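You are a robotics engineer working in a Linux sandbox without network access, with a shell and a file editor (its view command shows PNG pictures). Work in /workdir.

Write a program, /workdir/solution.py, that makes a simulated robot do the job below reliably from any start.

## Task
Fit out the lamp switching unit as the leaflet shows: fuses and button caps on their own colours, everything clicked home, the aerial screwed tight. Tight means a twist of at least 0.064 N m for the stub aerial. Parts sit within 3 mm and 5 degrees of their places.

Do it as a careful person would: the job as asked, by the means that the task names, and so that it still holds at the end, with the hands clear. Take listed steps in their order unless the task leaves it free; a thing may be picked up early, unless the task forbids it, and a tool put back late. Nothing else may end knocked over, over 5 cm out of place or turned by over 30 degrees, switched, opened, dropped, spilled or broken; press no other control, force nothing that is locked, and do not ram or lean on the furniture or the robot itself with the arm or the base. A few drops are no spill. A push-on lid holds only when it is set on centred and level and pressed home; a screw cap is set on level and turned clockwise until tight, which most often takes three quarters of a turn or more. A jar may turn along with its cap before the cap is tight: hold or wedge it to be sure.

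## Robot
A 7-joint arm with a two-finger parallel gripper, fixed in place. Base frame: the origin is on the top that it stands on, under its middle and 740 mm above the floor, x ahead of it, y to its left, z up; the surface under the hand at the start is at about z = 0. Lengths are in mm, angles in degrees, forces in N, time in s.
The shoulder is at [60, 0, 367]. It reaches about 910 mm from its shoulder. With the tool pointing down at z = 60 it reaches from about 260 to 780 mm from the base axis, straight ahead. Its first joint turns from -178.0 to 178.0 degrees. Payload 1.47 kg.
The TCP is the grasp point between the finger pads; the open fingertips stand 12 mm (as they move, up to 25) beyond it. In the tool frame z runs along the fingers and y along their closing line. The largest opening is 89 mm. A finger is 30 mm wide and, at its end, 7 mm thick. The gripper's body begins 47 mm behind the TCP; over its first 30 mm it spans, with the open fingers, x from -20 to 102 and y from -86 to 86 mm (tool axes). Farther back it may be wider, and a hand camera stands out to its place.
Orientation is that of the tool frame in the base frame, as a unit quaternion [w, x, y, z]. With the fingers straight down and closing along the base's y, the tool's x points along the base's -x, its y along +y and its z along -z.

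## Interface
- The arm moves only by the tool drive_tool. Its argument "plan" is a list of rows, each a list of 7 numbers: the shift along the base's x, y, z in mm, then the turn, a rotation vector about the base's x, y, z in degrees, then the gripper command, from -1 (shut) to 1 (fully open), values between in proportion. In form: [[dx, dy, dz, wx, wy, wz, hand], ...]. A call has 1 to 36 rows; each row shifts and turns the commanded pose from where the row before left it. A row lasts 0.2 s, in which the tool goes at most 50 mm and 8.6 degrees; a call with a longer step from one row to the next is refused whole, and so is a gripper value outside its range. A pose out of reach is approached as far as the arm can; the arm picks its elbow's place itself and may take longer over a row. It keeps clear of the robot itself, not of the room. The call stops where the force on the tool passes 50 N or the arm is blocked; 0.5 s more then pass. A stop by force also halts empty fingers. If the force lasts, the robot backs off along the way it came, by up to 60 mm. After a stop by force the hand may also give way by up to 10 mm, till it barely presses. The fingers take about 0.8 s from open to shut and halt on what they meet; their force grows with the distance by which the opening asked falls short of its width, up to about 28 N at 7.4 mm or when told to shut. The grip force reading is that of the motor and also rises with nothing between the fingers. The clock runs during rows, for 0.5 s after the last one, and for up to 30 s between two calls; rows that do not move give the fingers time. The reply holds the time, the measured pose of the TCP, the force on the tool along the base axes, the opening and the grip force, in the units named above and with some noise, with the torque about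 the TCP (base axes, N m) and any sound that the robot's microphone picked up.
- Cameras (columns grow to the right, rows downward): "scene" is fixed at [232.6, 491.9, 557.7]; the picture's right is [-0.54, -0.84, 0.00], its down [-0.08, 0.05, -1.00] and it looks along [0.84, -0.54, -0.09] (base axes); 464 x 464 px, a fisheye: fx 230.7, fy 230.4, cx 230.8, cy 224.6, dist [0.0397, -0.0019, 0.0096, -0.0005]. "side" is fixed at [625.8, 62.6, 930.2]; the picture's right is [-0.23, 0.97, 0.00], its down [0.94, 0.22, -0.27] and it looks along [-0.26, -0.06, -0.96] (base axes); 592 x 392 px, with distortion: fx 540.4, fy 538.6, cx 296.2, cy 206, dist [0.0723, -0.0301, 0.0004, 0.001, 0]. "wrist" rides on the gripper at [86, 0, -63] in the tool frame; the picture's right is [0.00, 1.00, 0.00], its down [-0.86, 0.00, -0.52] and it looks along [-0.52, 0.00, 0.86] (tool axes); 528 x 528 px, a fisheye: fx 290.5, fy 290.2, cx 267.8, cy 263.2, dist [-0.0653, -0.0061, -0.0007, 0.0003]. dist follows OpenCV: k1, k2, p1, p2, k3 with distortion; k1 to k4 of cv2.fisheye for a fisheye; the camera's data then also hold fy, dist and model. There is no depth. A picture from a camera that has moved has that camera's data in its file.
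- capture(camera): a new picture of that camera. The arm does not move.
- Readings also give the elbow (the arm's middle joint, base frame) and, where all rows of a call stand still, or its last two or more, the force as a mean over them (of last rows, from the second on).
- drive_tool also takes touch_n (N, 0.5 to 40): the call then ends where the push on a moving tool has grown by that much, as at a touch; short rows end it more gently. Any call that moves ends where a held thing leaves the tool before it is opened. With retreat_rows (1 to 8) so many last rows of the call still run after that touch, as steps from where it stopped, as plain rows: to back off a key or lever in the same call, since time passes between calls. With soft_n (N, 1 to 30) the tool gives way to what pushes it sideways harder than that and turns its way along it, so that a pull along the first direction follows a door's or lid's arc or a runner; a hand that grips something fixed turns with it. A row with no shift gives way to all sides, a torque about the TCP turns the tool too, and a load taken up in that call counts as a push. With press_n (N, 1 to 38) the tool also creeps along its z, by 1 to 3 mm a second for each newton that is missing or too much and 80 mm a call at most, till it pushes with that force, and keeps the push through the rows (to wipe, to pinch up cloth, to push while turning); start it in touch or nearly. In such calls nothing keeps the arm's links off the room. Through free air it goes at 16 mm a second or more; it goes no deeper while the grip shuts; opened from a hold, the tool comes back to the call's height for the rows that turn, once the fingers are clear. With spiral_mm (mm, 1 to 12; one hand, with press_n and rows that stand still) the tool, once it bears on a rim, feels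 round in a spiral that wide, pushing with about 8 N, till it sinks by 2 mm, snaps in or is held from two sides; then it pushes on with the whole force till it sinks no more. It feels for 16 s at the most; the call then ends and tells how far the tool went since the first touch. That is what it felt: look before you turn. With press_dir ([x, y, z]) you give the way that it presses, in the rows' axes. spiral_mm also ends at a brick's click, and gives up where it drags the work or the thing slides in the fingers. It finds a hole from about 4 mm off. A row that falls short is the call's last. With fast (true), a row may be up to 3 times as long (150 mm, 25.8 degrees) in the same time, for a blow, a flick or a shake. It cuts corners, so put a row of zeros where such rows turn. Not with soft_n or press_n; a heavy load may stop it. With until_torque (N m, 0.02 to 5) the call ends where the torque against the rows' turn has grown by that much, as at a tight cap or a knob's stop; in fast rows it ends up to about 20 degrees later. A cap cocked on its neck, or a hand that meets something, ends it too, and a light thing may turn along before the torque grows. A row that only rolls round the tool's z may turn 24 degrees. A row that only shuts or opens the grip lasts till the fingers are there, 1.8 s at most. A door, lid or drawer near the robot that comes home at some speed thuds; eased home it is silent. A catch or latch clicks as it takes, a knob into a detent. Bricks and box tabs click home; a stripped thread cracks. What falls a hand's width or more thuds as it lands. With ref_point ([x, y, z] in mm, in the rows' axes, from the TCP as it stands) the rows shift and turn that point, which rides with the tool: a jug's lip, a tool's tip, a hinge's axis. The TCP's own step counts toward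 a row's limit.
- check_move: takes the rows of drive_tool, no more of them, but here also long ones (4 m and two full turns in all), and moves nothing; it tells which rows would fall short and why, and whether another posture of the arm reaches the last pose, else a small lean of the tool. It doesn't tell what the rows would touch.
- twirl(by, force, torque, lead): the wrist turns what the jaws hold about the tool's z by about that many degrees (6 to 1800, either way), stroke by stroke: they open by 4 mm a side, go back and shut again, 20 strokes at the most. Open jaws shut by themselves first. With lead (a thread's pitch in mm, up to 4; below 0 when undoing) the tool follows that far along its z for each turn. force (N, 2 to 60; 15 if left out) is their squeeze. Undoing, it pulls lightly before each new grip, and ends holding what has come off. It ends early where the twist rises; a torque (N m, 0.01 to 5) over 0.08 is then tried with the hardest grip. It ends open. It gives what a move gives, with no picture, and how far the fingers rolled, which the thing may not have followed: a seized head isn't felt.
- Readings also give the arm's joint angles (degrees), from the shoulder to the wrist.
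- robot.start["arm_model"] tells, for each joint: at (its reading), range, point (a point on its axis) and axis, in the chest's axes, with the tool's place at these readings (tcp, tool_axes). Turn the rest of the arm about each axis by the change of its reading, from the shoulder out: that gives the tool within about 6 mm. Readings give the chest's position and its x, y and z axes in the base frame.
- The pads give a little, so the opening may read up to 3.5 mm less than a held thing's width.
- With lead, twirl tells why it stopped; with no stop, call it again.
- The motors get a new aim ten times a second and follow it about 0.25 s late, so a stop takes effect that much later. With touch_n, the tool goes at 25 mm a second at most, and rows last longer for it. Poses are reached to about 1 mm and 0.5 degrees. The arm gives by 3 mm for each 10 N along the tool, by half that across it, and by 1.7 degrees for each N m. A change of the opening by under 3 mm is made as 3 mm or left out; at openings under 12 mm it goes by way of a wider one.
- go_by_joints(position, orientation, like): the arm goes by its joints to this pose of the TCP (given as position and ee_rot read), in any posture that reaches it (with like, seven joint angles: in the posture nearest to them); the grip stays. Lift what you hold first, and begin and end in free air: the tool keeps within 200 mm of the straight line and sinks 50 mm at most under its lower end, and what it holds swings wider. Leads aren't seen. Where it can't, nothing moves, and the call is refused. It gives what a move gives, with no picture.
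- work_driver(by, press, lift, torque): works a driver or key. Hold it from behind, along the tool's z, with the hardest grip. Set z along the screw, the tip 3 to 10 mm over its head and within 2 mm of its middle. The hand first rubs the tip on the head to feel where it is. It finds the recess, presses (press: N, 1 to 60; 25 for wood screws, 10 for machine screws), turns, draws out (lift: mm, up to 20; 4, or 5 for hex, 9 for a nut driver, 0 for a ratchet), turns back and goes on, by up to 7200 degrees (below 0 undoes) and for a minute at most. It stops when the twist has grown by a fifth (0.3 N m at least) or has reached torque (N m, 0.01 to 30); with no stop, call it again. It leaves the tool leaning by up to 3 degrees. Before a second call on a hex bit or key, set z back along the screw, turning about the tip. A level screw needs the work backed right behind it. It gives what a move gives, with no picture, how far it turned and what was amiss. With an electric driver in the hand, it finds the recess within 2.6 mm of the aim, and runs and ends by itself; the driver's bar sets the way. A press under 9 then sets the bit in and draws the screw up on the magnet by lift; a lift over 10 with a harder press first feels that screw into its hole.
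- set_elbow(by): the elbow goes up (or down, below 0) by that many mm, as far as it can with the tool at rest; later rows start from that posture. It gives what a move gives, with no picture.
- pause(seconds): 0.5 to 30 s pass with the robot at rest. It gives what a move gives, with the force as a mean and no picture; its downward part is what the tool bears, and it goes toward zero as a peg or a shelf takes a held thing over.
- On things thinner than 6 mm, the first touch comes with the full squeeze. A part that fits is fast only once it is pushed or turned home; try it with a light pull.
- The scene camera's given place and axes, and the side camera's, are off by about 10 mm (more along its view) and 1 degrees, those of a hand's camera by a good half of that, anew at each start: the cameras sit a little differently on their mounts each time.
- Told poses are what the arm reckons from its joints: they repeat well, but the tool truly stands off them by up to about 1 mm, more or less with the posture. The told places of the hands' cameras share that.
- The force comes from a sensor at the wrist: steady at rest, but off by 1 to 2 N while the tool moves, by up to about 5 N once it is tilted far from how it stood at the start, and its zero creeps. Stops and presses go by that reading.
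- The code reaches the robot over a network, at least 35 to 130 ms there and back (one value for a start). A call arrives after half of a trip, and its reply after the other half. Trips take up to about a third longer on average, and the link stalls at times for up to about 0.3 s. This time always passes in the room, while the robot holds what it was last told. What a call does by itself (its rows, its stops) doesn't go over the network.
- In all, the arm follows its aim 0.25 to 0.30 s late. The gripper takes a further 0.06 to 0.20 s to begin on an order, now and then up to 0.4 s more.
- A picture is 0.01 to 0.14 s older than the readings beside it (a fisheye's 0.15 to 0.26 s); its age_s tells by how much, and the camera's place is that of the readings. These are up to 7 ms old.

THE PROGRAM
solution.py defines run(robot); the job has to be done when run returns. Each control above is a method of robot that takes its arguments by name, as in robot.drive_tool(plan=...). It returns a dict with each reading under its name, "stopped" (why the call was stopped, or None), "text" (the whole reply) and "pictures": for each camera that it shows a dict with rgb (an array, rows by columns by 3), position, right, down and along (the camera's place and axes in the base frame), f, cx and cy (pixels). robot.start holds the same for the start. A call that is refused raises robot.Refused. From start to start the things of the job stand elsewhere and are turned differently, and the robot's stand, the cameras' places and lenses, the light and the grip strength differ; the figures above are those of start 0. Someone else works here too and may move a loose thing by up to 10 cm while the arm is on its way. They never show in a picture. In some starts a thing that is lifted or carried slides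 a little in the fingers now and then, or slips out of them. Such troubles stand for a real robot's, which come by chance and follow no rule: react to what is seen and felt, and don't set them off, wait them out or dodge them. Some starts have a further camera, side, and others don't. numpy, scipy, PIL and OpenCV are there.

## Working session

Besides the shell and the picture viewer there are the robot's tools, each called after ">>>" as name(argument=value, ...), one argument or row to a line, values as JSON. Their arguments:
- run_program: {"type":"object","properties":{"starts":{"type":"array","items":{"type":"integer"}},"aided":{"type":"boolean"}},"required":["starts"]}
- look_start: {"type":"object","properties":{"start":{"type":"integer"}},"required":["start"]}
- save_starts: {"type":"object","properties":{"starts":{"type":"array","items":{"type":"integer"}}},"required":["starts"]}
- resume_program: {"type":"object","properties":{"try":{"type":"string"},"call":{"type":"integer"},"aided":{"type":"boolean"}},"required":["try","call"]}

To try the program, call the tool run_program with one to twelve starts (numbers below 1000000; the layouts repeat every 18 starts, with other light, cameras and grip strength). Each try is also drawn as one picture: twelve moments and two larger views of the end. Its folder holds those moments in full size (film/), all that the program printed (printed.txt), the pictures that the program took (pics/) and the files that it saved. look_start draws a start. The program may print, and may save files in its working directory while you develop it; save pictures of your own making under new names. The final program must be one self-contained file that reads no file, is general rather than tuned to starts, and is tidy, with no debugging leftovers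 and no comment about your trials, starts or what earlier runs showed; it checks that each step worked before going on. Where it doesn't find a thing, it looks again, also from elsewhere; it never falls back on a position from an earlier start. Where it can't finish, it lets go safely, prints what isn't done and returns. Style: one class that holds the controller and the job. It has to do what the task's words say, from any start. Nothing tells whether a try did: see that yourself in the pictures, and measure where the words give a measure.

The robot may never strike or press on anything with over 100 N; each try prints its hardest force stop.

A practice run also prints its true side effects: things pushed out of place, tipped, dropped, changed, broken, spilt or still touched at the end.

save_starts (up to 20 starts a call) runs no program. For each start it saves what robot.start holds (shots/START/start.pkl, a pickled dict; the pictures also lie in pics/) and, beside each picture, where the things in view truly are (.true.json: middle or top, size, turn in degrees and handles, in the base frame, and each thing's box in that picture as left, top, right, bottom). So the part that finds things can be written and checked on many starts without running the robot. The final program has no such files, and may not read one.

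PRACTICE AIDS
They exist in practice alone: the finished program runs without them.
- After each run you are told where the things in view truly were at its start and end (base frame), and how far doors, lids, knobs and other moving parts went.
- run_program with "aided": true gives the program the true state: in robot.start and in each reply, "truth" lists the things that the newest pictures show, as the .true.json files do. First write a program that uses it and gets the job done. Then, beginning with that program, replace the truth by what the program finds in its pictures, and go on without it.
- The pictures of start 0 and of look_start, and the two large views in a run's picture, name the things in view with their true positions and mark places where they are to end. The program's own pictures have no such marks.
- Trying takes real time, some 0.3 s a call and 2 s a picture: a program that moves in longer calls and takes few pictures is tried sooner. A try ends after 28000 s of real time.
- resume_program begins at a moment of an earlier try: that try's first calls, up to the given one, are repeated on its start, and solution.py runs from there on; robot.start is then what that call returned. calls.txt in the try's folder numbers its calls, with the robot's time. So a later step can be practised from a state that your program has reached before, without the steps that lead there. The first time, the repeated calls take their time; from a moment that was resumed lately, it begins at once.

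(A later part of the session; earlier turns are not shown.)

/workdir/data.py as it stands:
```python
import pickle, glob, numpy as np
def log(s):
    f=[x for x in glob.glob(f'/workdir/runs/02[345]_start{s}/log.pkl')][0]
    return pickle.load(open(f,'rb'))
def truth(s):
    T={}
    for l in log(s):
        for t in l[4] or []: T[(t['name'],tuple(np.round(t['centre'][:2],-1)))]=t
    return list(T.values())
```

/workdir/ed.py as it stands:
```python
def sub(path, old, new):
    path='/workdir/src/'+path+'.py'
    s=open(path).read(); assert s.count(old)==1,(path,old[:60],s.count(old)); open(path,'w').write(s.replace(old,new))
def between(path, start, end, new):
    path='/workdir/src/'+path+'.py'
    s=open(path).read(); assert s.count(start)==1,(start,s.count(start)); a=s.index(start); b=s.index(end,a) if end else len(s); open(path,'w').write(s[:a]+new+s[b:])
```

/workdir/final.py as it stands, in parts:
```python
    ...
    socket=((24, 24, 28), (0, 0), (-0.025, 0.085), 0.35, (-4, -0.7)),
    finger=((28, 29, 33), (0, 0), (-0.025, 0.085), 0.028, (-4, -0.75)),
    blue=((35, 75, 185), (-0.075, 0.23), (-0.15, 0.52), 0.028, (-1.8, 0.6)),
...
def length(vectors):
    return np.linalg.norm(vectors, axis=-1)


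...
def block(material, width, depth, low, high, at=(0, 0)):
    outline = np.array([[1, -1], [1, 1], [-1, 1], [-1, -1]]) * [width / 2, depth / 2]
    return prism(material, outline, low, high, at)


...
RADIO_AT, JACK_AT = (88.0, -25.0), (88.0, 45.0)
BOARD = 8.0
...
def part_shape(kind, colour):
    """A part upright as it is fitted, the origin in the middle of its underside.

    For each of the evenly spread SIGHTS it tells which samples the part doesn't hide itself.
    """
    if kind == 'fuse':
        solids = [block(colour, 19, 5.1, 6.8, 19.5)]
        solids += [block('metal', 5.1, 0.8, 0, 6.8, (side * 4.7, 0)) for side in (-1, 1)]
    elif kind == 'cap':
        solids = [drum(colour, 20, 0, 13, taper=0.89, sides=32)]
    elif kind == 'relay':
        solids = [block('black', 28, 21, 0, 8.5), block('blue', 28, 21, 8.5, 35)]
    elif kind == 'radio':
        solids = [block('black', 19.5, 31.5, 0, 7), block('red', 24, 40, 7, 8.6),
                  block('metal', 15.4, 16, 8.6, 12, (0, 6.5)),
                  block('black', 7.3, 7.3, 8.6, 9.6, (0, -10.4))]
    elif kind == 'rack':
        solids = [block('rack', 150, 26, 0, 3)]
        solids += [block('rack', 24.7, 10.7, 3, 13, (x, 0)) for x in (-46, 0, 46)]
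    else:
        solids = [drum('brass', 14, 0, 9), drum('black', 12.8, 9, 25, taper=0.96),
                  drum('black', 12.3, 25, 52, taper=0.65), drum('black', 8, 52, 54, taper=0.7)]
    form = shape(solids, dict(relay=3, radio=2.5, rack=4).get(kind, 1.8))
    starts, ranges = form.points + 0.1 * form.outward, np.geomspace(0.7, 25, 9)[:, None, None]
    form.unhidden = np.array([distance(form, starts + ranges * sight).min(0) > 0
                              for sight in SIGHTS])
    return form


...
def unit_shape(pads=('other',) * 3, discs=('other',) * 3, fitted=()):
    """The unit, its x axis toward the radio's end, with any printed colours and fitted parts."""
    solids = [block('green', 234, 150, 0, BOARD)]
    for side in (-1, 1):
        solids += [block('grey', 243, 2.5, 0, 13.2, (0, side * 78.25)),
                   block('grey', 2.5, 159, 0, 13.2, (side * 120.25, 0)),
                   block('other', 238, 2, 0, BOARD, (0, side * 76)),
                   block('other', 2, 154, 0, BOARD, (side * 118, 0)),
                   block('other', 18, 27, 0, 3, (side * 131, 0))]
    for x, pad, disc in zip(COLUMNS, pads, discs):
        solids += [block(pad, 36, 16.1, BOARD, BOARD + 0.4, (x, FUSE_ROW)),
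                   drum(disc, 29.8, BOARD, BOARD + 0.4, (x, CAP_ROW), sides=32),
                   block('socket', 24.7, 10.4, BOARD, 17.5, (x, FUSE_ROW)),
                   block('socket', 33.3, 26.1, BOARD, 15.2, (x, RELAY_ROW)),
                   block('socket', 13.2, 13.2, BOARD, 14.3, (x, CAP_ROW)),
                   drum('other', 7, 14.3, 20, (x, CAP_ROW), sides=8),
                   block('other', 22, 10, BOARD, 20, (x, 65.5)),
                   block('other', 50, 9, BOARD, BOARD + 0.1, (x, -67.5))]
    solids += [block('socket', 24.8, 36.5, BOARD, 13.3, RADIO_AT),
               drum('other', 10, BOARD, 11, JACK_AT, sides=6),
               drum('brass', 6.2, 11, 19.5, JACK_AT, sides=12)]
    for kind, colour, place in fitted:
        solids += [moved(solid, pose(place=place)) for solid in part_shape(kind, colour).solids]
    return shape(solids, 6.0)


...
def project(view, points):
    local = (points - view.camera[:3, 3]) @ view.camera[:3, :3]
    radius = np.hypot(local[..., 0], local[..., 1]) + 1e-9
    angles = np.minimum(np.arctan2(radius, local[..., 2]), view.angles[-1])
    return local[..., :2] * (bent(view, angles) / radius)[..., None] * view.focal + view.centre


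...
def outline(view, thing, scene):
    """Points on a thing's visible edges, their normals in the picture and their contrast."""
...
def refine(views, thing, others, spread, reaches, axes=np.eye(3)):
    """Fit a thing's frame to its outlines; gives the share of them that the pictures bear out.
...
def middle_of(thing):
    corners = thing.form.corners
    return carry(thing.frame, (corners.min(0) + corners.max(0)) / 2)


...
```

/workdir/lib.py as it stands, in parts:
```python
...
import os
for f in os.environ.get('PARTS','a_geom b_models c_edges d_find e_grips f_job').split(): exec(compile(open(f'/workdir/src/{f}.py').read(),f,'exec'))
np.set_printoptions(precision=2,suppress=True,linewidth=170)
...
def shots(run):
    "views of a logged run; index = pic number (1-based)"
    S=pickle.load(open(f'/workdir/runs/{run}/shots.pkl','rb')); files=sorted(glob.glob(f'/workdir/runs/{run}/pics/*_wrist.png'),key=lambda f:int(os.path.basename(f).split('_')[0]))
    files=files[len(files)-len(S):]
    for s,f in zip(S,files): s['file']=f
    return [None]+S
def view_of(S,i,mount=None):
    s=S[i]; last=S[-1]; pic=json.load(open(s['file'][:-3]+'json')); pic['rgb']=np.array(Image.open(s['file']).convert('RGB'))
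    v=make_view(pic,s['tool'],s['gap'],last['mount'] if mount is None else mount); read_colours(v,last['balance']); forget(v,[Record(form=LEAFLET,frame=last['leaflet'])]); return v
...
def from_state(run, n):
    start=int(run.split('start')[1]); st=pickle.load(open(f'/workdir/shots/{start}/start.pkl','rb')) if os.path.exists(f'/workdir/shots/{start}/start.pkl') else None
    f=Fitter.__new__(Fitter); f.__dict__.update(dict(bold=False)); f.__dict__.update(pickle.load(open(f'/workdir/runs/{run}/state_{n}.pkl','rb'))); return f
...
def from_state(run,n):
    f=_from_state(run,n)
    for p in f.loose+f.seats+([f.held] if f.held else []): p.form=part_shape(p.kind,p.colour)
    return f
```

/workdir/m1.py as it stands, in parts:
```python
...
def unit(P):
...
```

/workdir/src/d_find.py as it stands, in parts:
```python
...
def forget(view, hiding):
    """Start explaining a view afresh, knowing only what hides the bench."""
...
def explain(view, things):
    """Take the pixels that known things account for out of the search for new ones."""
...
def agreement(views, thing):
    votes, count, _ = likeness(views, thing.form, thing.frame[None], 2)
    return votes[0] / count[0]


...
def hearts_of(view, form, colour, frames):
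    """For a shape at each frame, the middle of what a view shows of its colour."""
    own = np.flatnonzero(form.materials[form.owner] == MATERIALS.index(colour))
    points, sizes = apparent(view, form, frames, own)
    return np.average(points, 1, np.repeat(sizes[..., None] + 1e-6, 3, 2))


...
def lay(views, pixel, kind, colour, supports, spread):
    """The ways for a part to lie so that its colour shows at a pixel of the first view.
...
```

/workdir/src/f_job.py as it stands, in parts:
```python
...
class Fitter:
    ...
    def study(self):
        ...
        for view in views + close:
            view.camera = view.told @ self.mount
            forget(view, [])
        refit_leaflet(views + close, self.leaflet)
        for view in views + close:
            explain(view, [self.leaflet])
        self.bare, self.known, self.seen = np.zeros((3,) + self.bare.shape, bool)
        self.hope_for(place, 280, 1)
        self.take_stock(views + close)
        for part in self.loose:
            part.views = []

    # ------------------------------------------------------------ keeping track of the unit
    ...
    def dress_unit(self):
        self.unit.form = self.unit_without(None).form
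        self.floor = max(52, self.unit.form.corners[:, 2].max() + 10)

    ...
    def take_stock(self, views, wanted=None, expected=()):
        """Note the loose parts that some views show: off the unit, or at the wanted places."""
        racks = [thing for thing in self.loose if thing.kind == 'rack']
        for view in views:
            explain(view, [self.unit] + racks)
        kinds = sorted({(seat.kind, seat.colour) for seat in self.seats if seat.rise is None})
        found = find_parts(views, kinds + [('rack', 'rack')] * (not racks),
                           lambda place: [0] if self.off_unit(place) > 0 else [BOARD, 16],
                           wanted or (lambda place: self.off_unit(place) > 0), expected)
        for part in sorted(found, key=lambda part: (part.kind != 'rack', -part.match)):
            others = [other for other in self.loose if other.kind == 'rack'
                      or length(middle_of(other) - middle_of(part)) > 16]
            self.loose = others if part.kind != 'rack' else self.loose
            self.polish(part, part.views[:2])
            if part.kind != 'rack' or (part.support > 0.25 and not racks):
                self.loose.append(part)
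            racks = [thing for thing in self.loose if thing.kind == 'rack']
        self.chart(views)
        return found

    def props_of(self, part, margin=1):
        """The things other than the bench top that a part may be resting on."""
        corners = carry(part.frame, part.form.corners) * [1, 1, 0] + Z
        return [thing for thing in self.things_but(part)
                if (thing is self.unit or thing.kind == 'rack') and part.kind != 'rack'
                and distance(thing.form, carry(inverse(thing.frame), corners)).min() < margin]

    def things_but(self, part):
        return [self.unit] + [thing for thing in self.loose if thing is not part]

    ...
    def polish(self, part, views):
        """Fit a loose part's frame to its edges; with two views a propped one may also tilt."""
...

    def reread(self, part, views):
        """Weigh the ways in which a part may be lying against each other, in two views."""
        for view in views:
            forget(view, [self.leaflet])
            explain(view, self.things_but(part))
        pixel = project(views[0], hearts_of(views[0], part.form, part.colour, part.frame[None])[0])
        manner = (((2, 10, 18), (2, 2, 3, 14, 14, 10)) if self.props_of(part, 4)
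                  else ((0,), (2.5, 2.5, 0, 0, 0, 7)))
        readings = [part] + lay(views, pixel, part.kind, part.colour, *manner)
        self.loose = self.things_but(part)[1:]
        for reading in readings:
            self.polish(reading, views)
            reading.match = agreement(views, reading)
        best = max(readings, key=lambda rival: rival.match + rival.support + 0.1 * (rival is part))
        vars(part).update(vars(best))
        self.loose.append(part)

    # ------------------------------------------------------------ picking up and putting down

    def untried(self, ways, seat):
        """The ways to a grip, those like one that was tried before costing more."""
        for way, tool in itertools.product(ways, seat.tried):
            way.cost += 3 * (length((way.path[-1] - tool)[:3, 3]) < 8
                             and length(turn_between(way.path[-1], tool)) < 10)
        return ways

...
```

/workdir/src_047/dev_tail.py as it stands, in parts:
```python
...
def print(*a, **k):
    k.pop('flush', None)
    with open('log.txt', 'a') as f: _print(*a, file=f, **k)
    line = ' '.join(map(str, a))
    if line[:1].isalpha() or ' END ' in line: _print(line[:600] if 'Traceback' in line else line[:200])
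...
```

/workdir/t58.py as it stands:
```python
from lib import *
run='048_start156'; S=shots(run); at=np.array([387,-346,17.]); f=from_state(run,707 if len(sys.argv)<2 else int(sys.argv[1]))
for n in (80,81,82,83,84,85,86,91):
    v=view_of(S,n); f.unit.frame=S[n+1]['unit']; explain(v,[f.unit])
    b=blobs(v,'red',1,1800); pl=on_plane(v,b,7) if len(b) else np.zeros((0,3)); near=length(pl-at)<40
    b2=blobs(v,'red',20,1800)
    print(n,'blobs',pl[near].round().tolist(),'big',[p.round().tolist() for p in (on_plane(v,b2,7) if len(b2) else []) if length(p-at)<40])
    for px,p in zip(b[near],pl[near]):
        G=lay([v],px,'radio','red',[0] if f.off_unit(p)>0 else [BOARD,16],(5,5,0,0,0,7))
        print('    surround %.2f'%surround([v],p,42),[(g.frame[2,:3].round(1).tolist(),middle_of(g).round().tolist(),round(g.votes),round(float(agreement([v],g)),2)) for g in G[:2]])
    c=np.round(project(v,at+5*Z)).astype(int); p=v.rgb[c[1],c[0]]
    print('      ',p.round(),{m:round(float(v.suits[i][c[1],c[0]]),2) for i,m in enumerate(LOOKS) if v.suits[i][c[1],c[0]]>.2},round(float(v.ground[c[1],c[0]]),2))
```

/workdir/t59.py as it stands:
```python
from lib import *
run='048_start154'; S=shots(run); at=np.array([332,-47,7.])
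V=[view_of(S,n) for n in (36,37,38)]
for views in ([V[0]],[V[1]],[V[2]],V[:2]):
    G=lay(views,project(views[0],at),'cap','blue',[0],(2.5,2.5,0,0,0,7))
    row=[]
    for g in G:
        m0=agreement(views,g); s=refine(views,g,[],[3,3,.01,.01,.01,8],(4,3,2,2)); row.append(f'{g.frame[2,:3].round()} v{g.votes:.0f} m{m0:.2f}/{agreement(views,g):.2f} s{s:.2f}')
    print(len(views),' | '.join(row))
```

```bash
cd /workdir; cat t21.py; python t21.py 048_start156 45 4 80:387,-346,17 81:387,-346,17 82:387,-346,17 83:387,-346,17 85:387,-346,17 91:387,-346,17; python t58.py 724 2>&1 | cut -c1-220
```

```text
from lib import *
# t21.py run half k pic:x,y,z ...
S=shots(sys.argv[1]); half=int(sys.argv[2]); k=int(sys.argv[3]); ims=[]
for a in sys.argv[4:]:
    n,_,p=a.partition(':'); v=view_of(S,int(n))
    im=crop(v,np.array([float(x) for x in p.split(',')]),half,k) if p else cv2.resize(v.rgb.clip(0,255).astype(np.uint8),(2*half*k,)*2,interpolation=cv2.INTER_AREA)
    o=np.zeros((2*half*k,2*half*k,3),np.uint8); o[:im.shape[0],:im.shape[1]]=im; cv2.putText(o,n,(4,18),0,.6,(255,255,0),2); ims.append(o)
w=max(1,1300//(2*half*k))
while len(ims)%w and len(ims)>w: ims.append(ims[0]*0)
Image.fromarray(np.vstack([np.hstack(ims[i:i+w]) for i in range(0,len(ims),w)])).save('tmp/v.png')
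80 blobs [[402.0, -340.0, 7.0], [373.0, -359.0, 7.0], [394.0, -328.0, 7.0]] big [[402.0, -340.0, 7.0], [373.0, -359.0, 7.0]]
    surround 0.90 [([0.0, 0.0, -1.0], [385.0, -346.0, 14.0], -39, -0.03), ([-1.0, 0.0, 0.3], [386.0, -344.0, 19.0], -74, -0.12)]
    surround 0.94 [([0.0, 0.0, -1.0], [386.0, -346.0, 14.0], 40, 0.03), ([-1.0, 0.0, 0.3], [379.0, -356.0, 19.0], 19, 0.04)]
    surround 0.94 [([-1.0, 0.0, 0.3], [389.0, -339.0, 19.0], -115, -0.2), ([1.0, 0.0, 0.3], [391.0, -342.0, 19.0], -177, -0.28)]
       [47. 48. 51.] {'black': 0.96, 'socket': 1.0, 'finger': 0.96, 'grey': 0.81, 'metal': 0.4, 'rack': 0.84} 1.0
81 blobs [[385.0, -350.0, 7.0], [392.0, -325.0, 7.0]] big [[385.0, -350.0, 7.0]]
    surround 0.97 [([0.0, 0.0, -1.0], [385.0, -345.0, 14.0], 73, 0.07), ([-1.0, 0.0, 0.3], [388.0, -349.0, 19.0], -117, -0.17)]
    surround 0.86 [([1.0, 0.0, 0.3], [393.0, -341.0, 19.0], -205, -0.36), ([-1.0, 0.0, 0.3], [387.0, -341.0, 19.0], -221, -0.39)]
       [44. 44. 51.] {'black': 0.96, 'socket': 1.0, 'finger': 0.96, 'grey': 0.73, 'metal': 0.3, 'rack': 0.77} 1.0
82 blobs [[399.0, -348.0, 7.0], [386.0, -331.0, 7.0]] big [[399.0, -348.0, 7.0], [386.0, -331.0, 7.0]]
    surround 0.80 [([1.0, 0.0, 0.3], [406.0, -352.0, 27.0], -4, -0.0), ([0.0, 0.0, 1.0], [403.0, -352.0, 14.0], -19, -0.02)]
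    surround 0.71 [([-1.0, 0.0, 0.3], [387.0, -341.0, 19.0], -70, -0.12), ([1.0, 0.0, 0.3], [389.0, -340.0, 27.0], -86, -0.14)]
       [64. 64. 67.] {'black': 0.4, 'socket': 0.55, 'finger': 0.4, 'white': 0.24, 'grey': 0.94, 'metal': 0.98, 'rack': 0.95} 0.55
83 blobs [[394.0, -328.0, 7.0], [406.0, -343.0, 7.0], [373.0, -357.0, 7.0]] big [[373.0, -357.0, 7.0]]
    surround 0.93 [([-1.0, 0.0, 0.3], [385.0, -339.0, 19.0], -269, -0.32), ([1.0, 0.0, 0.3], [387.0, -332.0, 19.0], -348, -0.42)]
    surround 0.90 [([-1.0, 0.0, 0.3], [398.0, -349.0, 27.0], -225, -0.3), ([1.0, 0.0, 0.3], [406.0, -345.0, 19.0], -382, -0.49)]
    surround 0.97 [([-1.0, 0.0, 0.3], [378.0, -358.0, 19.0], 46, 0.1), ([1.0, 0.0, 0.3], [376.0, -357.0, 19.0], 17, 0.03)]
       [45. 45. 48.] {'black': 0.95, 'socket': 1.0, 'finger': 0.95, 'grey': 0.81, 'metal': 0.24, 'rack': 0.83} 1.0
84 blobs [[383.0, -348.0, 7.0]] big [[383.0, -348.0, 7.0]]
    surround 0.86 [([0.0, 0.0, -1.0], [384.0, -352.0, 22.0], 20, 0.04), ([-1.0, 0.0, 0.3], [386.0, -344.0, 27.0], -98, -0.36)]
       [37. 36. 39.] {'black': 0.94, 'socket': 1.0, 'finger': 0.94, 'grey': 0.68, 'rack': 0.8} 1.0
85 blobs [[384.0, -333.0, 7.0]] big [[384.0, -333.0, 7.0]]
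    surround 0.81 [([-1.0, 0.0, 0.3], [383.0, -340.0, 19.0], -44, -0.09), ([1.0, 0.0, 0.3], [383.0, -340.0, 19.0], -71, -0.14)]
       [66. 65. 68.] {'black': 0.39, 'socket': 0.54, 'finger': 0.39, 'white': 0.23, 'grey': 0.89, 'metal': 0.95, 'rack': 0.89} 0.54
86 blobs [[374.0, -357.0, 7.0], [392.0, -330.0, 7.0], [406.0, -341.0, 7.0]] big [[374.0, -357.0, 7.0], [392.0, -330.0, 7.0]]
    surround 0.97 [([0.0, 0.0, -1.0], [386.0, -345.0, 14.0], -5, -0.0), ([-1.0, 0.0, 0.3], [376.0, -359.0, 19.0], -44, -0.06)]
    surround 0.87 [([1.0, 0.0, 0.3], [384.0, -342.0, 27.0], -302, -0.3), ([-1.0, 0.0, 0.3], [396.0, -331.0, 19.0], -318, -0.44)]
    surround 0.93 [([1.0, 0.0, 0.3], [405.0, -344.0, 19.0], -269, -0.42), ([-1.0, 0.0, 0.3], [399.0, -344.0, 27.0], -271, -0.4)]
       [37. 36. 40.] {'black': 0.95, 'socket': 1.0, 'finger': 0.95, 'grey': 0.72, 'rack': 0.82} 1.0
91 blobs [[382.0, -349.0, 7.0]] big [[382.0, -349.0, 7.0]]
    surround 0.75 [([0.0, 0.0, -1.0], [386.0, -352.0, 22.0], 55, 0.11), ([1.0, 0.0, 0.3], [377.0, -342.0, 27.0], -127, -0.26)]
       [43. 42. 45.] {'black': 0.95, 'socket': 1.0, 'finger': 0.95, 'grey': 0.82, 'rack': 0.83} 1.0
```

View /workdir/tmp/v.png

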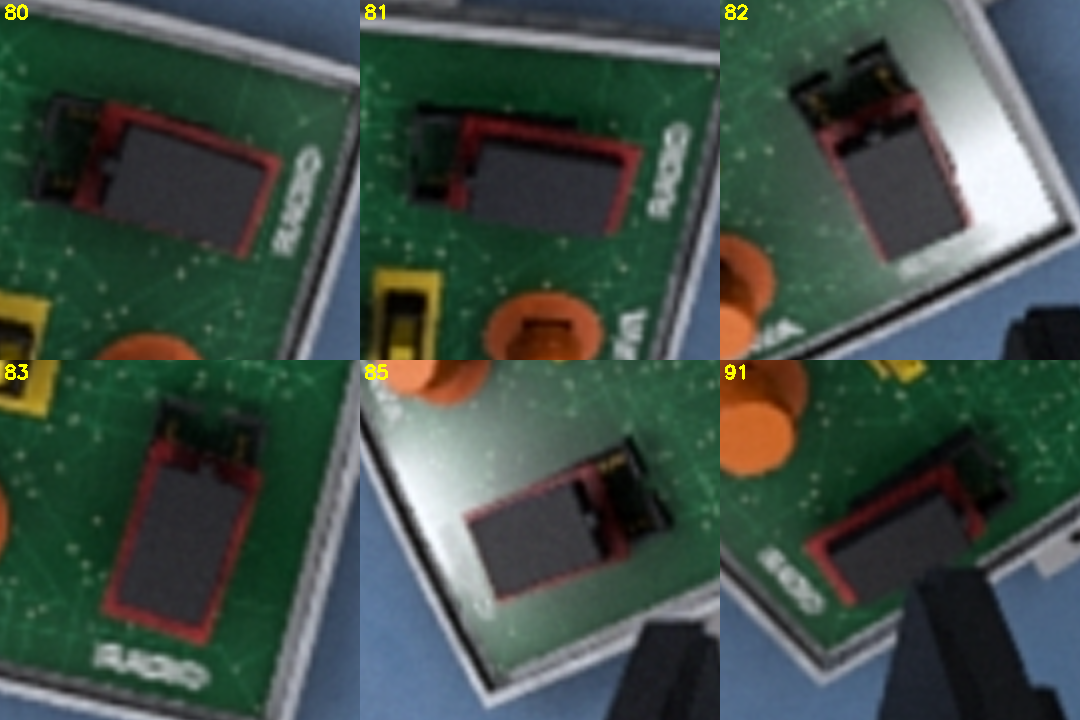

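```bash
cd /workdir; cp -r src src_048
cat > tmp/e1.py <<'EOF'
from ed import *
sub('b_models',"solids = [block('black', 19.5, 31.5, 0, 7), block('red', 24, 40, 7, 8.6),","solids = [block('plug', 19.5, 31.5, 0, 7), block('red', 24, 40, 7, 8.6),")
sub('b_models',"""    solids += [block('socket', 24.8, 36.5, BOARD, 13.3, RADIO_AT),
""","""    solids += [block('socket', 24.8, 36.5, BOARD, 13.3, RADIO_AT),
               block('well', 19.5, 31.5, BOARD, 13.4, RADIO_AT),
""")
sub('a_geom',"""    finger=((28, 29, 33)""","""    well=((24, 24, 28), (-0.11, -0.01), (-0.38, -0.025), 0.03, (-4, -0.7)),
    plug=((30, 30, 34), (0, 0), (-0.025, 0.085), 0.025, (-4, -0.4)),
    finger=((28, 29, 33)""")
EOF
cat ed.py; grep -n "LOOKS = \|def part_shape\|def unit_shape" src/*.py; PYTHONPATH=. python tmp/e1.py; sed -i "s/^    for px,p in zip/    f.dress_unit() if 0 else 0\n    for px,p in zip/; s/^for n in (80/f.dress_unit()\nfor n in (80/" t58.py; python t58.py 724 2>&1 | cut -c1-220
```

```text
def sub(path, old, new):
    path='/workdir/src/'+path+'.py'
    s=open(path).read(); assert s.count(old)==1,(path,old[:60],s.count(old)); open(path,'w').write(s.replace(old,new))
def between(path, start, end, new):
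    path='/workdir/src/'+path+'.py'
    s=open(path).read(); assert s.count(start)==1,(start,s.count(start)); a=s.index(start); b=s.index(end,a) if end else len(s); open(path,'w').write(s[:a]+new+s[b:])
src/a_geom.py:21:LOOKS = dict(
src/b_models.py:33:def part_shape(kind, colour):
src/b_models.py:63:def unit_shape(pads=('other',) * 3, discs=('other',) * 3, fitted=()):
80 blobs [[398.0, -335.0, 7.0], [373.0, -359.0, 7.0]] big [[398.0, -335.0, 7.0], [373.0, -359.0, 7.0]]
    surround 0.84 [([0.0, 0.0, -1.0], [386.0, -344.0, 14.0], 274, 0.24), ([-1.0, 0.0, 0.3], [394.0, -341.0, 27.0], 117, 0.22)]
    surround 0.94 [([0.0, 0.0, -1.0], [385.0, -344.0, 14.0], 276, 0.24), ([-1.0, 0.0, 0.3], [379.0, -357.0, 19.0], 14, 0.03)]
       [47. 48. 51.] {'black': 0.96, 'socket': 1.0, 'plug': 0.95, 'finger': 0.96, 'grey': 0.81, 'metal': 0.4, 'rack': 0.84} 1.0
81 blobs [[387.0, -347.0, 7.0]] big [[387.0, -347.0, 7.0]]
    surround 0.93 [([0.0, 0.0, -1.0], [385.0, -345.0, 14.0], 269, 0.26), ([1.0, 0.0, 0.3], [393.0, -349.0, 27.0], 67, 0.1)]
       [44. 44. 51.] {'black': 0.96, 'socket': 1.0, 'plug': 0.95, 'finger': 0.96, 'grey': 0.73, 'metal': 0.3, 'rack': 0.77} 0.0
82 blobs [[399.0, -348.0, 7.0], [393.0, -335.0, 7.0]] big [[399.0, -348.0, 7.0], [393.0, -335.0, 7.0]]
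    surround 0.80 [([0.0, 0.0, 1.0], [405.0, -348.0, 22.0], 163, 0.15), ([1.0, 0.0, 0.3], [399.0, -351.0, 27.0], 160, 0.19)]
    surround 0.81 [([0.0, 0.0, -1.0], [384.0, -347.0, 14.0], 346, 0.37), ([0.0, 0.0, 1.0], [387.0, -345.0, 14.0], 181, 0.17)]
       [64. 64. 67.] {'black': 0.4, 'socket': 0.55, 'plug': 0.99, 'finger': 0.4, 'white': 0.24, 'grey': 0.94, 'metal': 0.98, 'rack': 0.95} 0.55
83 blobs [[399.0, -335.0, 7.0], [373.0, -357.0, 7.0]] big [[399.0, -335.0, 7.0], [373.0, -357.0, 7.0]]
    surround 0.90 [([0.0, 0.0, -1.0], [388.0, -345.0, 22.0], 203, 0.17), ([0.0, 0.0, 1.0], [388.0, -345.0, 22.0], -11, -0.01)]
    surround 0.91 [([0.0, 0.0, -1.0], [386.0, -346.0, 14.0], 219, 0.19), ([-1.0, 0.0, 0.3], [378.0, -358.0, 19.0], 43, 0.09)]
       [45. 45. 48.] {'black': 0.95, 'socket': 1.0, 'plug': 0.94, 'finger': 0.95, 'grey': 0.81, 'metal': 0.24, 'rack': 0.83} 0.0
84 blobs [[386.0, -346.0, 7.0]] big [[386.0, -346.0, 7.0]]
    surround 0.83 [([0.0, 0.0, -1.0], [387.0, -349.0, 14.0], 159, 0.22), ([-1.0, 0.0, 0.3], [394.0, -345.0, 19.0], 10, 0.05)]
       [37. 36. 39.] {'black': 0.94, 'socket': 1.0, 'plug': 0.93, 'finger': 0.94, 'grey': 0.68, 'rack': 0.8} 1.0
85 blobs [[392.0, -335.0, 7.0]] big [[392.0, -335.0, 7.0]]
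    surround 0.75 [([0.0, 0.0, -1.0], [386.0, -344.0, 22.0], 259, 0.29), ([-1.0, 0.0, 0.3], [388.0, -341.0, 27.0], 145, 0.24)]
       [66. 65. 68.] {'black': 0.39, 'socket': 0.54, 'plug': 0.96, 'finger': 0.39, 'white': 0.23, 'grey': 0.89, 'metal': 0.95, 'rack': 0.89} 0.54
86 blobs [[374.0, -357.0, 7.0], [398.0, -334.0, 7.0]] big [[374.0, -357.0, 7.0], [398.0, -334.0, 7.0]]
    surround 0.94 [([0.0, 0.0, -1.0], [386.0, -347.0, 14.0], 288, 0.25), ([1.0, 0.0, 0.3], [384.0, -350.0, 27.0], 50, 0.07)]
    surround 0.93 [([0.0, 0.0, -1.0], [387.0, -343.0, 22.0], 169, 0.14), ([-1.0, 0.0, 0.3], [396.0, -337.0, 27.0], -42, -0.06)]
       [37. 36. 40.] {'black': 0.95, 'socket': 1.0, 'plug': 0.94, 'finger': 0.95, 'grey': 0.72, 'rack': 0.82} 0.0
91 blobs [[385.0, -347.0, 7.0]] big [[385.0, -347.0, 7.0]]
    surround 0.95 [([0.0, 0.0, -1.0], [388.0, -348.0, 14.0], 168, 0.21), ([1.0, 0.0, 0.3], [381.0, -350.0, 19.0], 16, 0.04)]
       [43. 42. 45.] {'black': 0.95, 'socket': 1.0, 'plug': 0.94, 'finger': 0.95, 'grey': 0.82, 'rack': 0.83} 1.0
```

```bash
cd /workdir; python t59.py; python t60.py 2>&1 | tail -45 | cut -c1-200
```

```text
1 [ 0.  1. -0.] v614 m0.62/0.53 s0.56 | [0. 0. 1.] v607 m0.61/0.61 s0.94 | [ 0.  0. -1.] v563 m0.62/0.59 s0.74
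1 [ 0. -0.  1.] v448 m0.66/0.66 s0.92 | [ 0. -0. -1.] v429 m0.66/0.64 s0.72 | [-0.  1.  0.] v388 m0.65/0.65 s0.51
1 [ 0. -0.  1.] v602 m0.59/0.59 s0.91 | [-0.  1.  0.] v560 m0.54/0.45 s0.60 | [-0.  0. -1.] v531 m0.58/0.55 s0.66
2 [0. 0. 1.] v1052 m0.63/0.62 s0.71 | [ 0.  0. -1.] v992 m0.64/0.62 s0.72 | [-0.  1. -0.] v881 m0.59/0.60 s0.38
038_start112 yellow fuse drive_tool  yelfus[ 419.8 -459.6    2.6] up[0. 1. 0.]
038_start112 red radio go_by_joints [ 550. -564.   93.]->[ 437. -579.  111.] aim [ 314. -534.  136.] redrad[ 424.3 -483.8    6. ] up[ 0. -0.  1.]
038_start113 red fuse drive_tool  redfus[ 250.4 -708.1    3.7] up[ 0.   1.  -0.1]
038_start115 blue relay go_by_joints [223.  11.  94.]->[346. -95. 101.] aim [ 370. -184.   99.] blurel[312.1 -25.4  10.5] up[-0.  1.  0.]
038_start121 brass aerial go_by_joints [ 719. -268.   94.]->[ 594. -389.  102.] aim [ 594. -389.  103.] braaer[ 624.8 -341.6    6. ] up[-0.   1.  -0.1]
038_start122 red fuse drive_tool  redfus[140.6   0.1   2.6] up[ 0.  1. -0.]
038_start125 white cap ?  whicap[ 440.9 -291.1   19.4] up[0.5 0.2 0.8]
038_start125 white cap go_by_joints [ 346. -283.   99.]->[ 427. -295.  128.] aim [ 428. -294.  129.] whicap[ 468.8 -303.2   19.6] up[-0.5  0.8  0.2]
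038_start125 white cap drive_tool  whicap[ 519.1 -357.3   19.7] up[-0.   1.   0.3]
038_start125 orange cap go_by_joints [357. 133.  91.]->[426. -43. 105.] aim [428. -79. 107.] oracap[237.6  10.2   6.5] up[0. 0. 1.]
040_start137 blue relay drive_tool  blurel[ 387.7 -315.2   17.5] up[-0. -0.  1.]
040_start137 red radio drive_tool  redrad[ 466.5 -120.4   19.8] up[-0.2  0.3  0.9]
040_start137 brass aerial go_by_joints [ 521. -310.   93.]->[ 440. -320.   98.] aim [ 440. -320.   98.] braaer[ 448.  -274.6    6. ] up[ 0.   1.  -0.1]
046_start126 red fuse go_by_joints [ 367. -338.   91.]->[ 381. -287.   98.] aim [ 383. -205.  109.] redfus[ 282.1 -359.9    2.6] up[0. 1. 0.]
046_start126 red radio drive_tool  redrad[391.9 -89.4  17.3] up[ 0.1 -0.2  1. ]
046_start126 red radio go_by_joints [ 399. -281.   89.]->[ 398. -111.   94.] aim [390. -86.  94.] redrad[417.2 -86.1  16.6] up[-0.4 -0.  -0.9]
047_start144 yellow fuse go_by_joints [ 367. -376.   91.]->[ 387. -337.   97.] aim [ 402. -232.  110.] yelfus[ 373.5 -337.5    2.6] up[-0.  1.  0.]
047_start149 blue relay go_by_joints [237. -38. 106.]->[ 278. -193.  116.] aim [ 266. -264.  115.] blurel[ 275.6 -214.2   10.5] up[0. 1. 0.]
048_start154 blue cap go_by_joints [ 551. -178.  163.]->[ 605. -381.  346.] aim [ 607. -384.  352.] None
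048_start155 brass aerial drive_tool  braaer[ 510.3 -255.9    6. ] up[ 0.   1.  -0.1]
048_start156 purple fuse drive_tool  purfus[ 503.8 -499.4    2.6] up[ 0.  1. -0.]
048_start156 red radio drive_tool  None
048_start159 yellow fuse go_by_joints [ 440. -466.  106.]->[ 286. -349.   97.] aim [ 274. -332.   99.] yelfus[  82.6 -144.2    2.6] up[0. 1. 0.]
048_start160 blue relay drive_tool  blurel[441.3  44.4  10.5] up[0. 1. 0.]
048_start160 red radio go_by_joints [ 289. -328.   90.]->[ 420. -365.   93.] aim [ 419. -364.   93.] redrad[ 422.1 -365.5    6. ] up[0. 0. 1.]
048_start162 orange cap go_by_joints [373.  20.  93.]->[378. -69.  93.] aim [ 329. -226.   95.] oracap[393.  -17.7   6.5] up[-0. -0.  1.]
[(8, 2, 0.9), (17, 1, 0.8), (28, 39, 1.6), (36, 27, 1.4), (41, 33, 1.5), (48, 72, 2.3), (56, 72, 2.3), (66, 40, 1.6), (69, 7, 1.7), (71, 73, 2.4), (72, 77, 2.4), (76, 76, 2.3), (80, 7, 1.1), (88, 64, 
```

```bash
cd /workdir; cat > tmp/e2.py <<'EOF'
from ed import *
sub('f_job',"else [BOARD, 16],","else [BOARD, 12, 16],")
between('f_job',"    def reread(self, part, views):","    # ------------------------------------------------------------ picking up",'''    def reread(self, part, views):
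        """Weigh the ways in which a part may be lying against each other, in two views.

        As the views never quite agree, each one may shift a reading a little to judge its outline.
        """
        def merit(reading):
            self.polish(reading, views)
            reading.match = agreement(views, reading)
            return reading.match + 0.1 * (reading is part) + np.mean([
                refine([view], Record(**vars(reading)), self.props_of(reading, 40),
                       [1, 1, 0.01, 0.01, 0.01, 1], (3, 2)) for view in views])

        for view in views:
            forget(view, [self.leaflet])
            explain(view, self.things_but(part))
        pixel = project(views[0], hearts_of(views[0], part.form, part.colour, part.frame[None])[0])
        manner = (((2, 10, 18), (2, 2, 3, 14, 14, 10)) if self.props_of(part, 4)
                  else ((0,), (2.5, 2.5, 0, 0, 0, 7)))
        readings = [part] + lay(views, pixel, part.kind, part.colour, *manner)
        self.loose = self.things_but(part)[1:]
        vars(part).update(vars(max(readings, key=merit)))
        self.loose.append(part)

''')
sub('f_job','''        racks = [thing for thing in self.loose if thing.kind == 'rack']
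        for view in views:
            explain(view, [self.unit] + racks)
''','''        racks = [thing for thing in self.loose if thing.kind == 'rack']
        for thing in self.loose:
            thing.views = []
        for view in views:
            explain(view, [self.unit] + racks)
''')
sub('f_job','''        self.take_stock(views + close)
        for part in self.loose:
            part.views = []
''','''        self.take_stock(views + close)
''')
EOF
PYTHONPATH=. python tmp/e2.py
cat > t61.py <<'EOF'
from lib import *
import re
# replay two-view readings: old ranking vs new
cases=[]
for run in sorted(os.listdir('runs')):
    if not run.startswith(tuple(sys.argv[1].split(','))) or not os.path.exists(f'runs/{run}/log.txt'): continue
    L=open(f'runs/{run}/log.txt').read().splitlines(); last=None
    for i,l in enumerate(L):
        m=re.match(r'\s+pic(\d+) stock',l)
        if m: last=int(m[1])
        m=re.match(r'#(\d+) t\S+ FOUND (\w{3})(\w{3})\[(.*?)\] up\[(.*?)\]',l)
        if m and last: cases.append((run,last,int(m[1]),m[2],m[3],np.array(m[4].split(),float),m[5],l))
for run,n,call,c,k,at,up,l in cases:
    S=shots(run)
    if n+1>=len(S) or S[n+1]['call']>call: continue
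    st=max(int(f[6:-4]) for f in os.listdir(f'runs/{run}') if f.startswith('state_') and int(f[6:-4])<=S[n]['call'])
    f=from_state(run,st); f.unit.frame=S[n+1]['unit']; f.dress_unit()
    seat=[s for s in f.seats if s.kind[:3]==k and s.colour[:3]==c][0]
    f.loose=[p for p in f.loose if p.kind=='rack' or length(middle_of(p)-at)>25]
    for p in f.loose:
        if p.kind=='rack': p.form=part_shape('rack','rack')
    V=[view_of(S,n),view_of(S,n+1)]
    found=[p for p in f.take_stock(V[:1],lambda q:length(q-at)<40) if p.kind==seat.kind and p.colour==seat.colour]
    if not found: print(run,n,c,k,'not refound'); continue
    p=found[0]; first=p.frame[2,:3].round(1); props=f.props_of(p,4)
    for rack in props[props[:1]==[f.unit]:]: f.polish(rack,V)
    f.reread(p,V)
    new=p.frame[2,:3]; old=np.array(up.split(),float)
    print(run,n,c+k,'prop'*bool(props),'first',first,'old',old,'new',new.round(1),(middle_of(p)-at).round(1),f'm{p.match:.2f} s{p.support:.2f}','' if abs(abs(new)-abs(old)).max()<.3 and (k!='cap' or new[2]*old[2]>=-.1) else '<<<<',flush=True)
EOF
(timeout 400 python t61.py 048 > tmp/r1.txt 2>&1 & timeout 400 python t61.py 047,040 > tmp/r2.txt 2>&1; wait); cat tmp/r1.txt tmp/r2.txt | cut -c1-170
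```

```text
048_start153 19 redfus prop first [-0.  1. -0.] old [ 0.2  1.  -0.2] new [ 0.1  1.  -0.2] [-0.   0.1 -0.3] m0.30 s0.77 
048_start153 28 yelfus  first [-0.  1. -0.] old [-0.  1. -0.] new [-0.  1. -0.] [ 0.  0. -0.] m0.47 s0.43 
048_start153 32 yelfus  first [-0.  1.  0.] old [-0.  1.  0.] new [-0.  1.  0.] [-0. -0. -0.] m0.63 s0.62 
048_start153 77 braaer  first [ 0.   1.  -0.1] old [ 0.   1.  -0.1] new [ 0.   1.  -0.1] [ 0. -0. -0.] m0.55 s0.55 
048_start154 11 purfus  first [0. 1. 0.] old [0. 1. 0.] new [0. 1. 0.] [ 0. -0. -0.] m0.39 s0.51 
048_start154 36 blucap  first [-0.  1. -0.] old [-0.  0. -1.] new [0. 0. 1.] [-1.2 -0.1  0. ] m0.62 s0.68 <<<<
048_start155 28 yelfus  first [ 0.  1. -0.] old [ 0.  1. -0.] new [ 0.  1. -0.] [-0.  0. -0.] m0.60 s0.43 
048_start156 23 redfus  first [0. 1. 0.] old [-0.  1.  0.] new [0. 1. 0.] [ 0.  0. -0.] m0.50 s0.68 
048_start156 71 blurel  first [0. 1. 0.] old [0. 1. 0.] new [0. 1. 0.] [-0.  0.  0.] m0.46 s0.69 
048_start157 19 redfus prop first [-0.  1. -0.] old [-0.2  1.  -0.2] new [-0.2  1.  -0.2] [-0. -0.  0.] m0.51 s0.73 
048_start157 35 yelfus  first [-0.  1. -0.] old [ 0.  1. -0.] new [ 0.  1. -0.] [-0.  0. -0.] m0.62 s0.60 
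048_start157 81 braaer  first [-0.   1.  -0.1] old [-0.   1.  -0.1] new [-0.   1.  -0.1] [ 0.  0. -0.] m0.39 s0.67 
048_start157 85 braaer  first [ 0.   1.  -0.1] old [ 0.   1.  -0.1] new [ 0.   1.  -0.1] [ 0. -0. -0.] m0.39 s0.68 
048_start158 64 blurel  first [0. 1. 0.] old [0. 1. 0.] new [0. 1. 0.] [-0. -0.  0.] m0.37 s0.69 
048_start158 75 braaer  first [-0.   1.  -0.1] old [-0.   1.  -0.1] new [-0.   1.  -0.1] [ 0.  0. -0.] m0.55 s0.54 
048_start159 15 purfus  first [-0.  1.  0.] old [-0.  1.  0.] new [-0.  1.  0.] [-0. -0. -0.] m0.41 s0.66 
048_start159 67 blurel  first [0. 1. 0.] old [-0.  1.  0.] new [-0.  1.  0.] [ 0. -0.  0.] m0.43 s0.55 
048_start160 93 braaer  first [ 0.   1.  -0.1] old [ 0.   1.  -0.1] new [ 0.   1.  -0.1] [ 0. -0. -0.] m0.54 s0.63 
048_start161 47 blurel  first [0. 1. 0.] old [0. 1. 0.] new [0. 1. 0.] [-0. -0.  0.] m0.49 s0.75 
048_start161 71 braaer  first [ 0.   1.  -0.1] old [ 0.   1.  -0.1] new [ 0.   1.  -0.1] [-0. -0. -0.] m0.54 s0.54 
048_start162 58 blurel  first [0. 1. 0.] old [0. 1. 0.] new [0. 1. 0.] [ 0.  -0.1  0. ] m0.41 s0.85 
048_start162 80 braaer  first [-0.   1.  -0.1] old [ 0.   1.  -0.1] new [ 0.   1.  -0.1] [-0. -0. -0.] m0.51 s0.61 
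040_start128 19 redfus  first [0. 1. 0.] old [0. 1. 0.] new [0. 1. 0.] [ 0. -0. -0.] m0.53 s0.61 
040_start128 51 blurel  first [ 0.  1. -0.] old [ 0.  1. -0.] new [ 0.  1. -0.] [-0. -0.  0.] m0.37 s0.88 
040_start134 11 purfus  first [ 0.  1. -0.] old [ 0.  1. -0.] new [ 0.  1. -0.] [ 0.  0. -0.] m0.44 s0.66 
040_start136 11 purfus  first [0. 1. 0.] old [0. 1. 0.] new [0. 1. 0.] [ 0.  0. -0.] m0.43 s0.58 
040_start136 28 yelfus  first [-0.  1. -0.] old [-0.  1. -0.] new [-0.  1. -0.] [ 0. -0. -0.] m0.54 s0.47 
040_start136 60 blurel  first [-0.  1.  0.] old [-0.  1.  0.] new [-0.  1.  0.] [-0.  0.  0.] m0.44 s0.59 
040_start136 82 braaer prop first [-0.   1.  -0.1] old [-0.  1. -0.] new [-0.  1. -0.] [ 0.1 -0.1  0.2] m0.52 s0.60 
040_start137 27 yelfus  first [-0.  1. -0.] old [-0.  1.  0.] new [-0.  1.  0.] [-0.  0. -0.] m0.54 s0.51 
040_start137 77 blurel  first [-0.  0.  1.] old [-0. -0.  1.] new [-0. -0.  1.] [-0. -0.  0.] m0.33 s0.51 
040_start137 88 redrad prop first [-0.  0.  1.] old [-0.2  0.3  0.9] new [-0.2  0.3  0.9] [ 0. -0. -0.] m0.44 s0.57 
040_start137 96 braaer  first [ 0.   1.  -0.1] old [ 0.   1.  -0.1] new [ 0.   1.  -0.1] [-0.  0. -0.] m0.54 s0.48 
040_start138 19 redfus  first [0. 1. 0.] old [0. 1. 0.] new [0. 1. 0.] [ 0.  0. -0.] m0.49 s0.53 
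040_start138 32 yelfus  first [-0.  1. -0.] old [-0.  1. -0.] new [-0.  1. -0.] [-0.  0. -0.] m0.50 s0.63 
040_start138 51 oracap  first [ 0.  1. -0.] old [-0.  1. -0.] new [-0.  1. -0.] [-0.1 -0.  -0. ] m0.38 s0.58 
040_start138 58 oracap  first [-0. -0.  1.] old [ 0. -0. -1.] new [-0.  0. -1.] [-0.  0.  0.] m0.40 s0.94 
040_start138 62 oracap  first [0. 0. 1.] old [0. 1. 0.] new [0. 1. 0.] [0.1 0.3 0. ] m0.32 s0.71 
040_start140 16 redfus  first [0. 1. 0.] old [0. 1. 0.] new [-0.  1.  0.] [-0.1 -0.  -0. ] m0.44 s0.67 
040_start140 58 blurel  first [-0.  1.  0.] old [-0.  1.  0.] new [-0.  1.  0.] [ 0. -0.  0.] m0.43 s0.64 
040_start140 72 braaer  first [-0.   1.  -0.1] old [-0.   1.  -0.1] new [-0.   1.  -0.1] [-0.  0. -0.] m0.52 s0.52 
040_start141 11 purfus  first [-0.  1.  0.] old [-0.  1.  0.] new [-0.  1.  0.] [-0. -0. -0.] m0.51 s0.73 
040_start141 72 blurel  first [0. 1. 0.] old [0. 1. 0.] new [0. 1. 0.] [-0.  0.  0.] m0.47 s0.70 
047_start126 74 braaer  first [ 0.   1.  -0.1] old [ 0.   1.  -0.1] new [ 0.   1.  -0.1] [ 0. -0. -0.] m0.45 s0.49 
047_start144 50 whi cap not refound
047_start144 86 blurel prop first [-0.  1. -0.] old [ 0.   1.  -0.3] new [ 0.   1.  -0.3] [ 0.  0. -0.] m0.19 s0.60 
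047_start145 25 redfus  first [-0.  1.  0.] old [-0.  1. -0.] new [-0.  1. -0.] [-0. -0. -0.] m0.46 s0.54 
047_start145 31 yelfus  first [ 0.  1. -0.] old [ 0.  1. -0.] new [ 0.  1. -0.] [ 0.  0. -0.] m0.52 s0.62 
047_start146 23 redfus  first [0. 1. 0.] old [-0.  1.  0.] new [-0.  1.  0.] [-0.  0. -0.] m0.50 s0.68 
047_start146 32 yelfus  first [-0.  1.  0.] old [-0.  1.  0.] new [-0.  1.  0.] [-0. -0. -0.] m0.67 s0.76 
047_start146 56 blurel  first [ 0.  1. -0.] old [ 0.  1. -0.] new [ 0.  1. -0.] [-0.  0.  0.] m0.43 s0.42 
047_start147 82 braaer  first [-0.   1.  -0.1] old [-0.  1. -0.] new [ 0.   1.  -0.1] [-0.4  1.3 -1. ] m0.51 s0.51 
047_start148 16 redfus  first [-0.  1.  0.] old [-0.  1.  0.] new [-0.  1.  0.] [-0. -0. -0.] m0.46 s0.54 
047_start148 22 yelfus  first [-0.  1. -0.] old [-0.  1. -0.] new [-0.  1. -0.] [-0. -0. -0.] m0.63 s0.64 
047_start148 31 blucap  first [ 0.  1. -0.] old [-0.  0.  1.] new [-0.  0.  1.] [0. 0. 0.] m0.60 s0.88 
047_start148 76 braaer  first [ 0.   1.  -0.1] old [ 0.  1. -0.] new [ 0.   1.  -0.1] [-0.1 -0.2 -1. ] m0.45 s0.72 
047_start149 16 redfus prop first [-0.  1.  0.] old [-0.2  1.  -0.1] new [-0.2  1.  -0.1] [-0.  0.  0.] m0.50 s0.70 
047_start149 20 redfus prop first [-0.  1.  0.] old [-0.3  0.9 -0.2] new [-0.3  0.9 -0.2] [ 0.   0.  -0.1] m0.49 s0.83 
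047_start149 24 redfus prop first [-0.  1.  0.] old [-0.3  1.  -0.1] new [-0.3  1.  -0.1] [-0. -0. -0.] m0.53 s0.79 
047_start149 33 yelfus  first [ 0.  1. -0.] old [ 0.  1. -0.] new [-0.  1. -0.] [-0. -0. -0.] m0.64 s0.58 
047_start149 60 blurel  first [-0.  1. -0.] old [ 0.  1. -0.] new [-0.  1. -0.] [-0. -0.  0.] m0.42 s0.60 
047_start149 64 blurel  first [0. 1. 0.] old [0. 1. 0.] new [0. 1. 0.] [ 0. -0.  0.] m0.48 s0.79 
047_start150 29 yelfus  first [ 0.  1. -0.] old [ 0.  1. -0.] new [ 0.  1. -0.] [-0. -0. -0.] m0.51 s0.58 
047_start150 33 yelfus  first [-0.  1.  0.] old [0. 1. 0.] new [0. 1. 0.] [-0.  -0.1 -0. ] m0.64 s0.56 
047_start150 81 braaer  first [-0.   1.  -0.1] old [ 0.   1.  -0.1] new [ 0.   1.  -0.1] [ 0.  0. -0.] m0.53 s0.67 
047_start151 22 redfus prop first [-0.  1. -0.] old [-0.2  1.  -0. ] new [-0.2  1.  -0. ] [-0.  0.  0.] m0.28 s0.61 
047_start151 26 redfus prop first [-0.  1. -0.] old [-0.1  1.  -0.1] new [-0.1  1.  -0.1] [-0.  0. -0.] m0.42 s0.70 
047_start151 30 redfus prop first [-0.  1. -0.] old [-0.  1. -0.] new [-0.  1. -0.] [ 0.  0. -0.] m0.52 s0.72 
047_start151 34 redfus prop first [-0.  1. -0.] old [-0.1  1.  -0.1] new [-0.1  1.  -0.1] [0. 0. 0.] m0.41 s0.89 
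047_start152 11 purfus  first [ 0.  1. -0.] old [-0.  1. -0.] new [-0.  1. -0.] [-0.  0. -0.] m0.41 s0.50 
```

```bash
cd /workdir; grep -n "oracap\|orange" runs/040_start138/log.txt | cut -c1-230 | sed -n 2,40p
```

```text
3:      racrac[ 553.5 -440.     6.5] up[0. 0. 1.] m0.61 s0.58 | blucap[ 445.7 -426.8    6.5] up[0. 0. 1.] m0.68 s0.88 | whicap[250.9  -0.4   6.5] up[-0.  0.  1.] m0.68 s0.77 | yelfus[ 458.2 -559.     2.6] up[ 0.  1. -0.] m0.48 s0.
87:      pic48 stock: redrad[ 185.8 -356.3    6. ] up[ 0. -0.  1.] m0.41 s0.86 | blurel[ 159.4 -255.2   10.5] up[-0.  1. -0.] m0.52 s0.88 | oracap[  76.6 -335.9    6.5] up[ 0.  0. -1.] m0.18 s0.93
88:#391 t592/646 FOUND oracap[  76.6 -335.9    6.5] up[ 0.  0. -1.] m0.18 s0.93  []
89:#395 t601/655 pick pic49 oracap[  77.6 -336.2    6.5] up[ 0.  0. -1.] m0.53 s0.74 CARRY tot4.2 [  77. -351.   29.] h-93 t-36 gap32 q [-86.  34.  -4. 113.   4.  69.   0.]
91:#414 t640/691 put down oracap[ 270. -400.   10.] up[0. 1. 0.] m1.00 s1.00
92:      pic51 stock: redrad[ 185.8 -356.1    6. ] up[0. 0. 1.] m0.30 s0.87 | oracap[ 269.5 -399.2   10. ] up[ 0.  1. -0.] m0.38 s0.60
93:#421 t651/701 FOUND oracap[ 269.7 -399.9   10. ] up[-0.  1. -0.] m0.38 s0.55  []
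94:#426 t664/712 pick pic53 oracap[ 273.3 -398.9   10. ] up[-0.  1. -0.] m0.46 s0.77 direct tot5.4 [ 291. -400.   28.] h177 t57 gap32 q [-39.  61.  -3.  73. -28.  95. 153.]
99:orange cap: it has shifted in the fingers
102:#454 t729/797 put down oracap[ 210.  -450.     6.5] up[-0. -0.  1.] m1.00 s1.00
103:      pic58 stock: redrad[ 186.5 -357.1    6. ] up[ 0. -0.  1.] m0.25 s0.87 | oracap[ 208.4 -448.8    6.5] up[ 0. -0.  1.] m0.32 s0.67
104:#460 t738/807 FOUND oracap[ 209.1 -450.1    6.5] up[ 0. -0. -1.] m0.40 s0.93  []
105:#464 t748/818 pick pic60 oracap[ 208.8 -449.     6.5] up[-0.  0. -1.] m0.40 s0.93 CARRY tot4.6 [ 216. -462.   29.] h-62 t-36 gap32 q [-68.  57.  -1.  70.  -3.  88.  -6.]
107:#486 t792/861 put down oracap[ 110. -410.   10.] up[-0. -1.  0.] m1.00 s1.00
108:      pic62 stock: redrad[ 187.6 -356.2    6. ] up[0. 0. 1.] m0.40 s0.93 | oracap[ 114.1 -407.8    6.5] up[0. 0. 1.] m0.25 s0.47
109:#495 t806/874 FOUND oracap[ 113.9 -408.8   10. ] up[0. 1. 0.] m0.32 s0.66  []
110:#499 t812/881 pick pic64 oracap[ 111.6 -409.3   10. ] up[0. 1. 0.] m0.45 s0.87 direct tot4.0 [  96. -418.   27.] h29 t60 gap32 q [-109.   53.    1.   90.   34.   90. -156.]
115:#514 t840/909 insert orange cap [ 356. -325.   46.] h-47 t-30 lean [-0.5  0. ] short 0 q [-47.  44.  -0. 102.   0.  65.  -1.]
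120:#542 t874/960 gauge pic67 orange cap rise -0.3 fast True ['0.83*0.69', '0.83*0.68', '0.80*0.68', '0.28*0.55'] []
```

```bash
cd /workdir; python t21.py 040_start138 32 5 48:77,-336,6 49:77,-336,6 51:270,-400,10 53:272,-399,10 58:209,-449,6 59:209,-449,6 62:113,-408,10 64:113,-408,10
```

```text
(no output)
```

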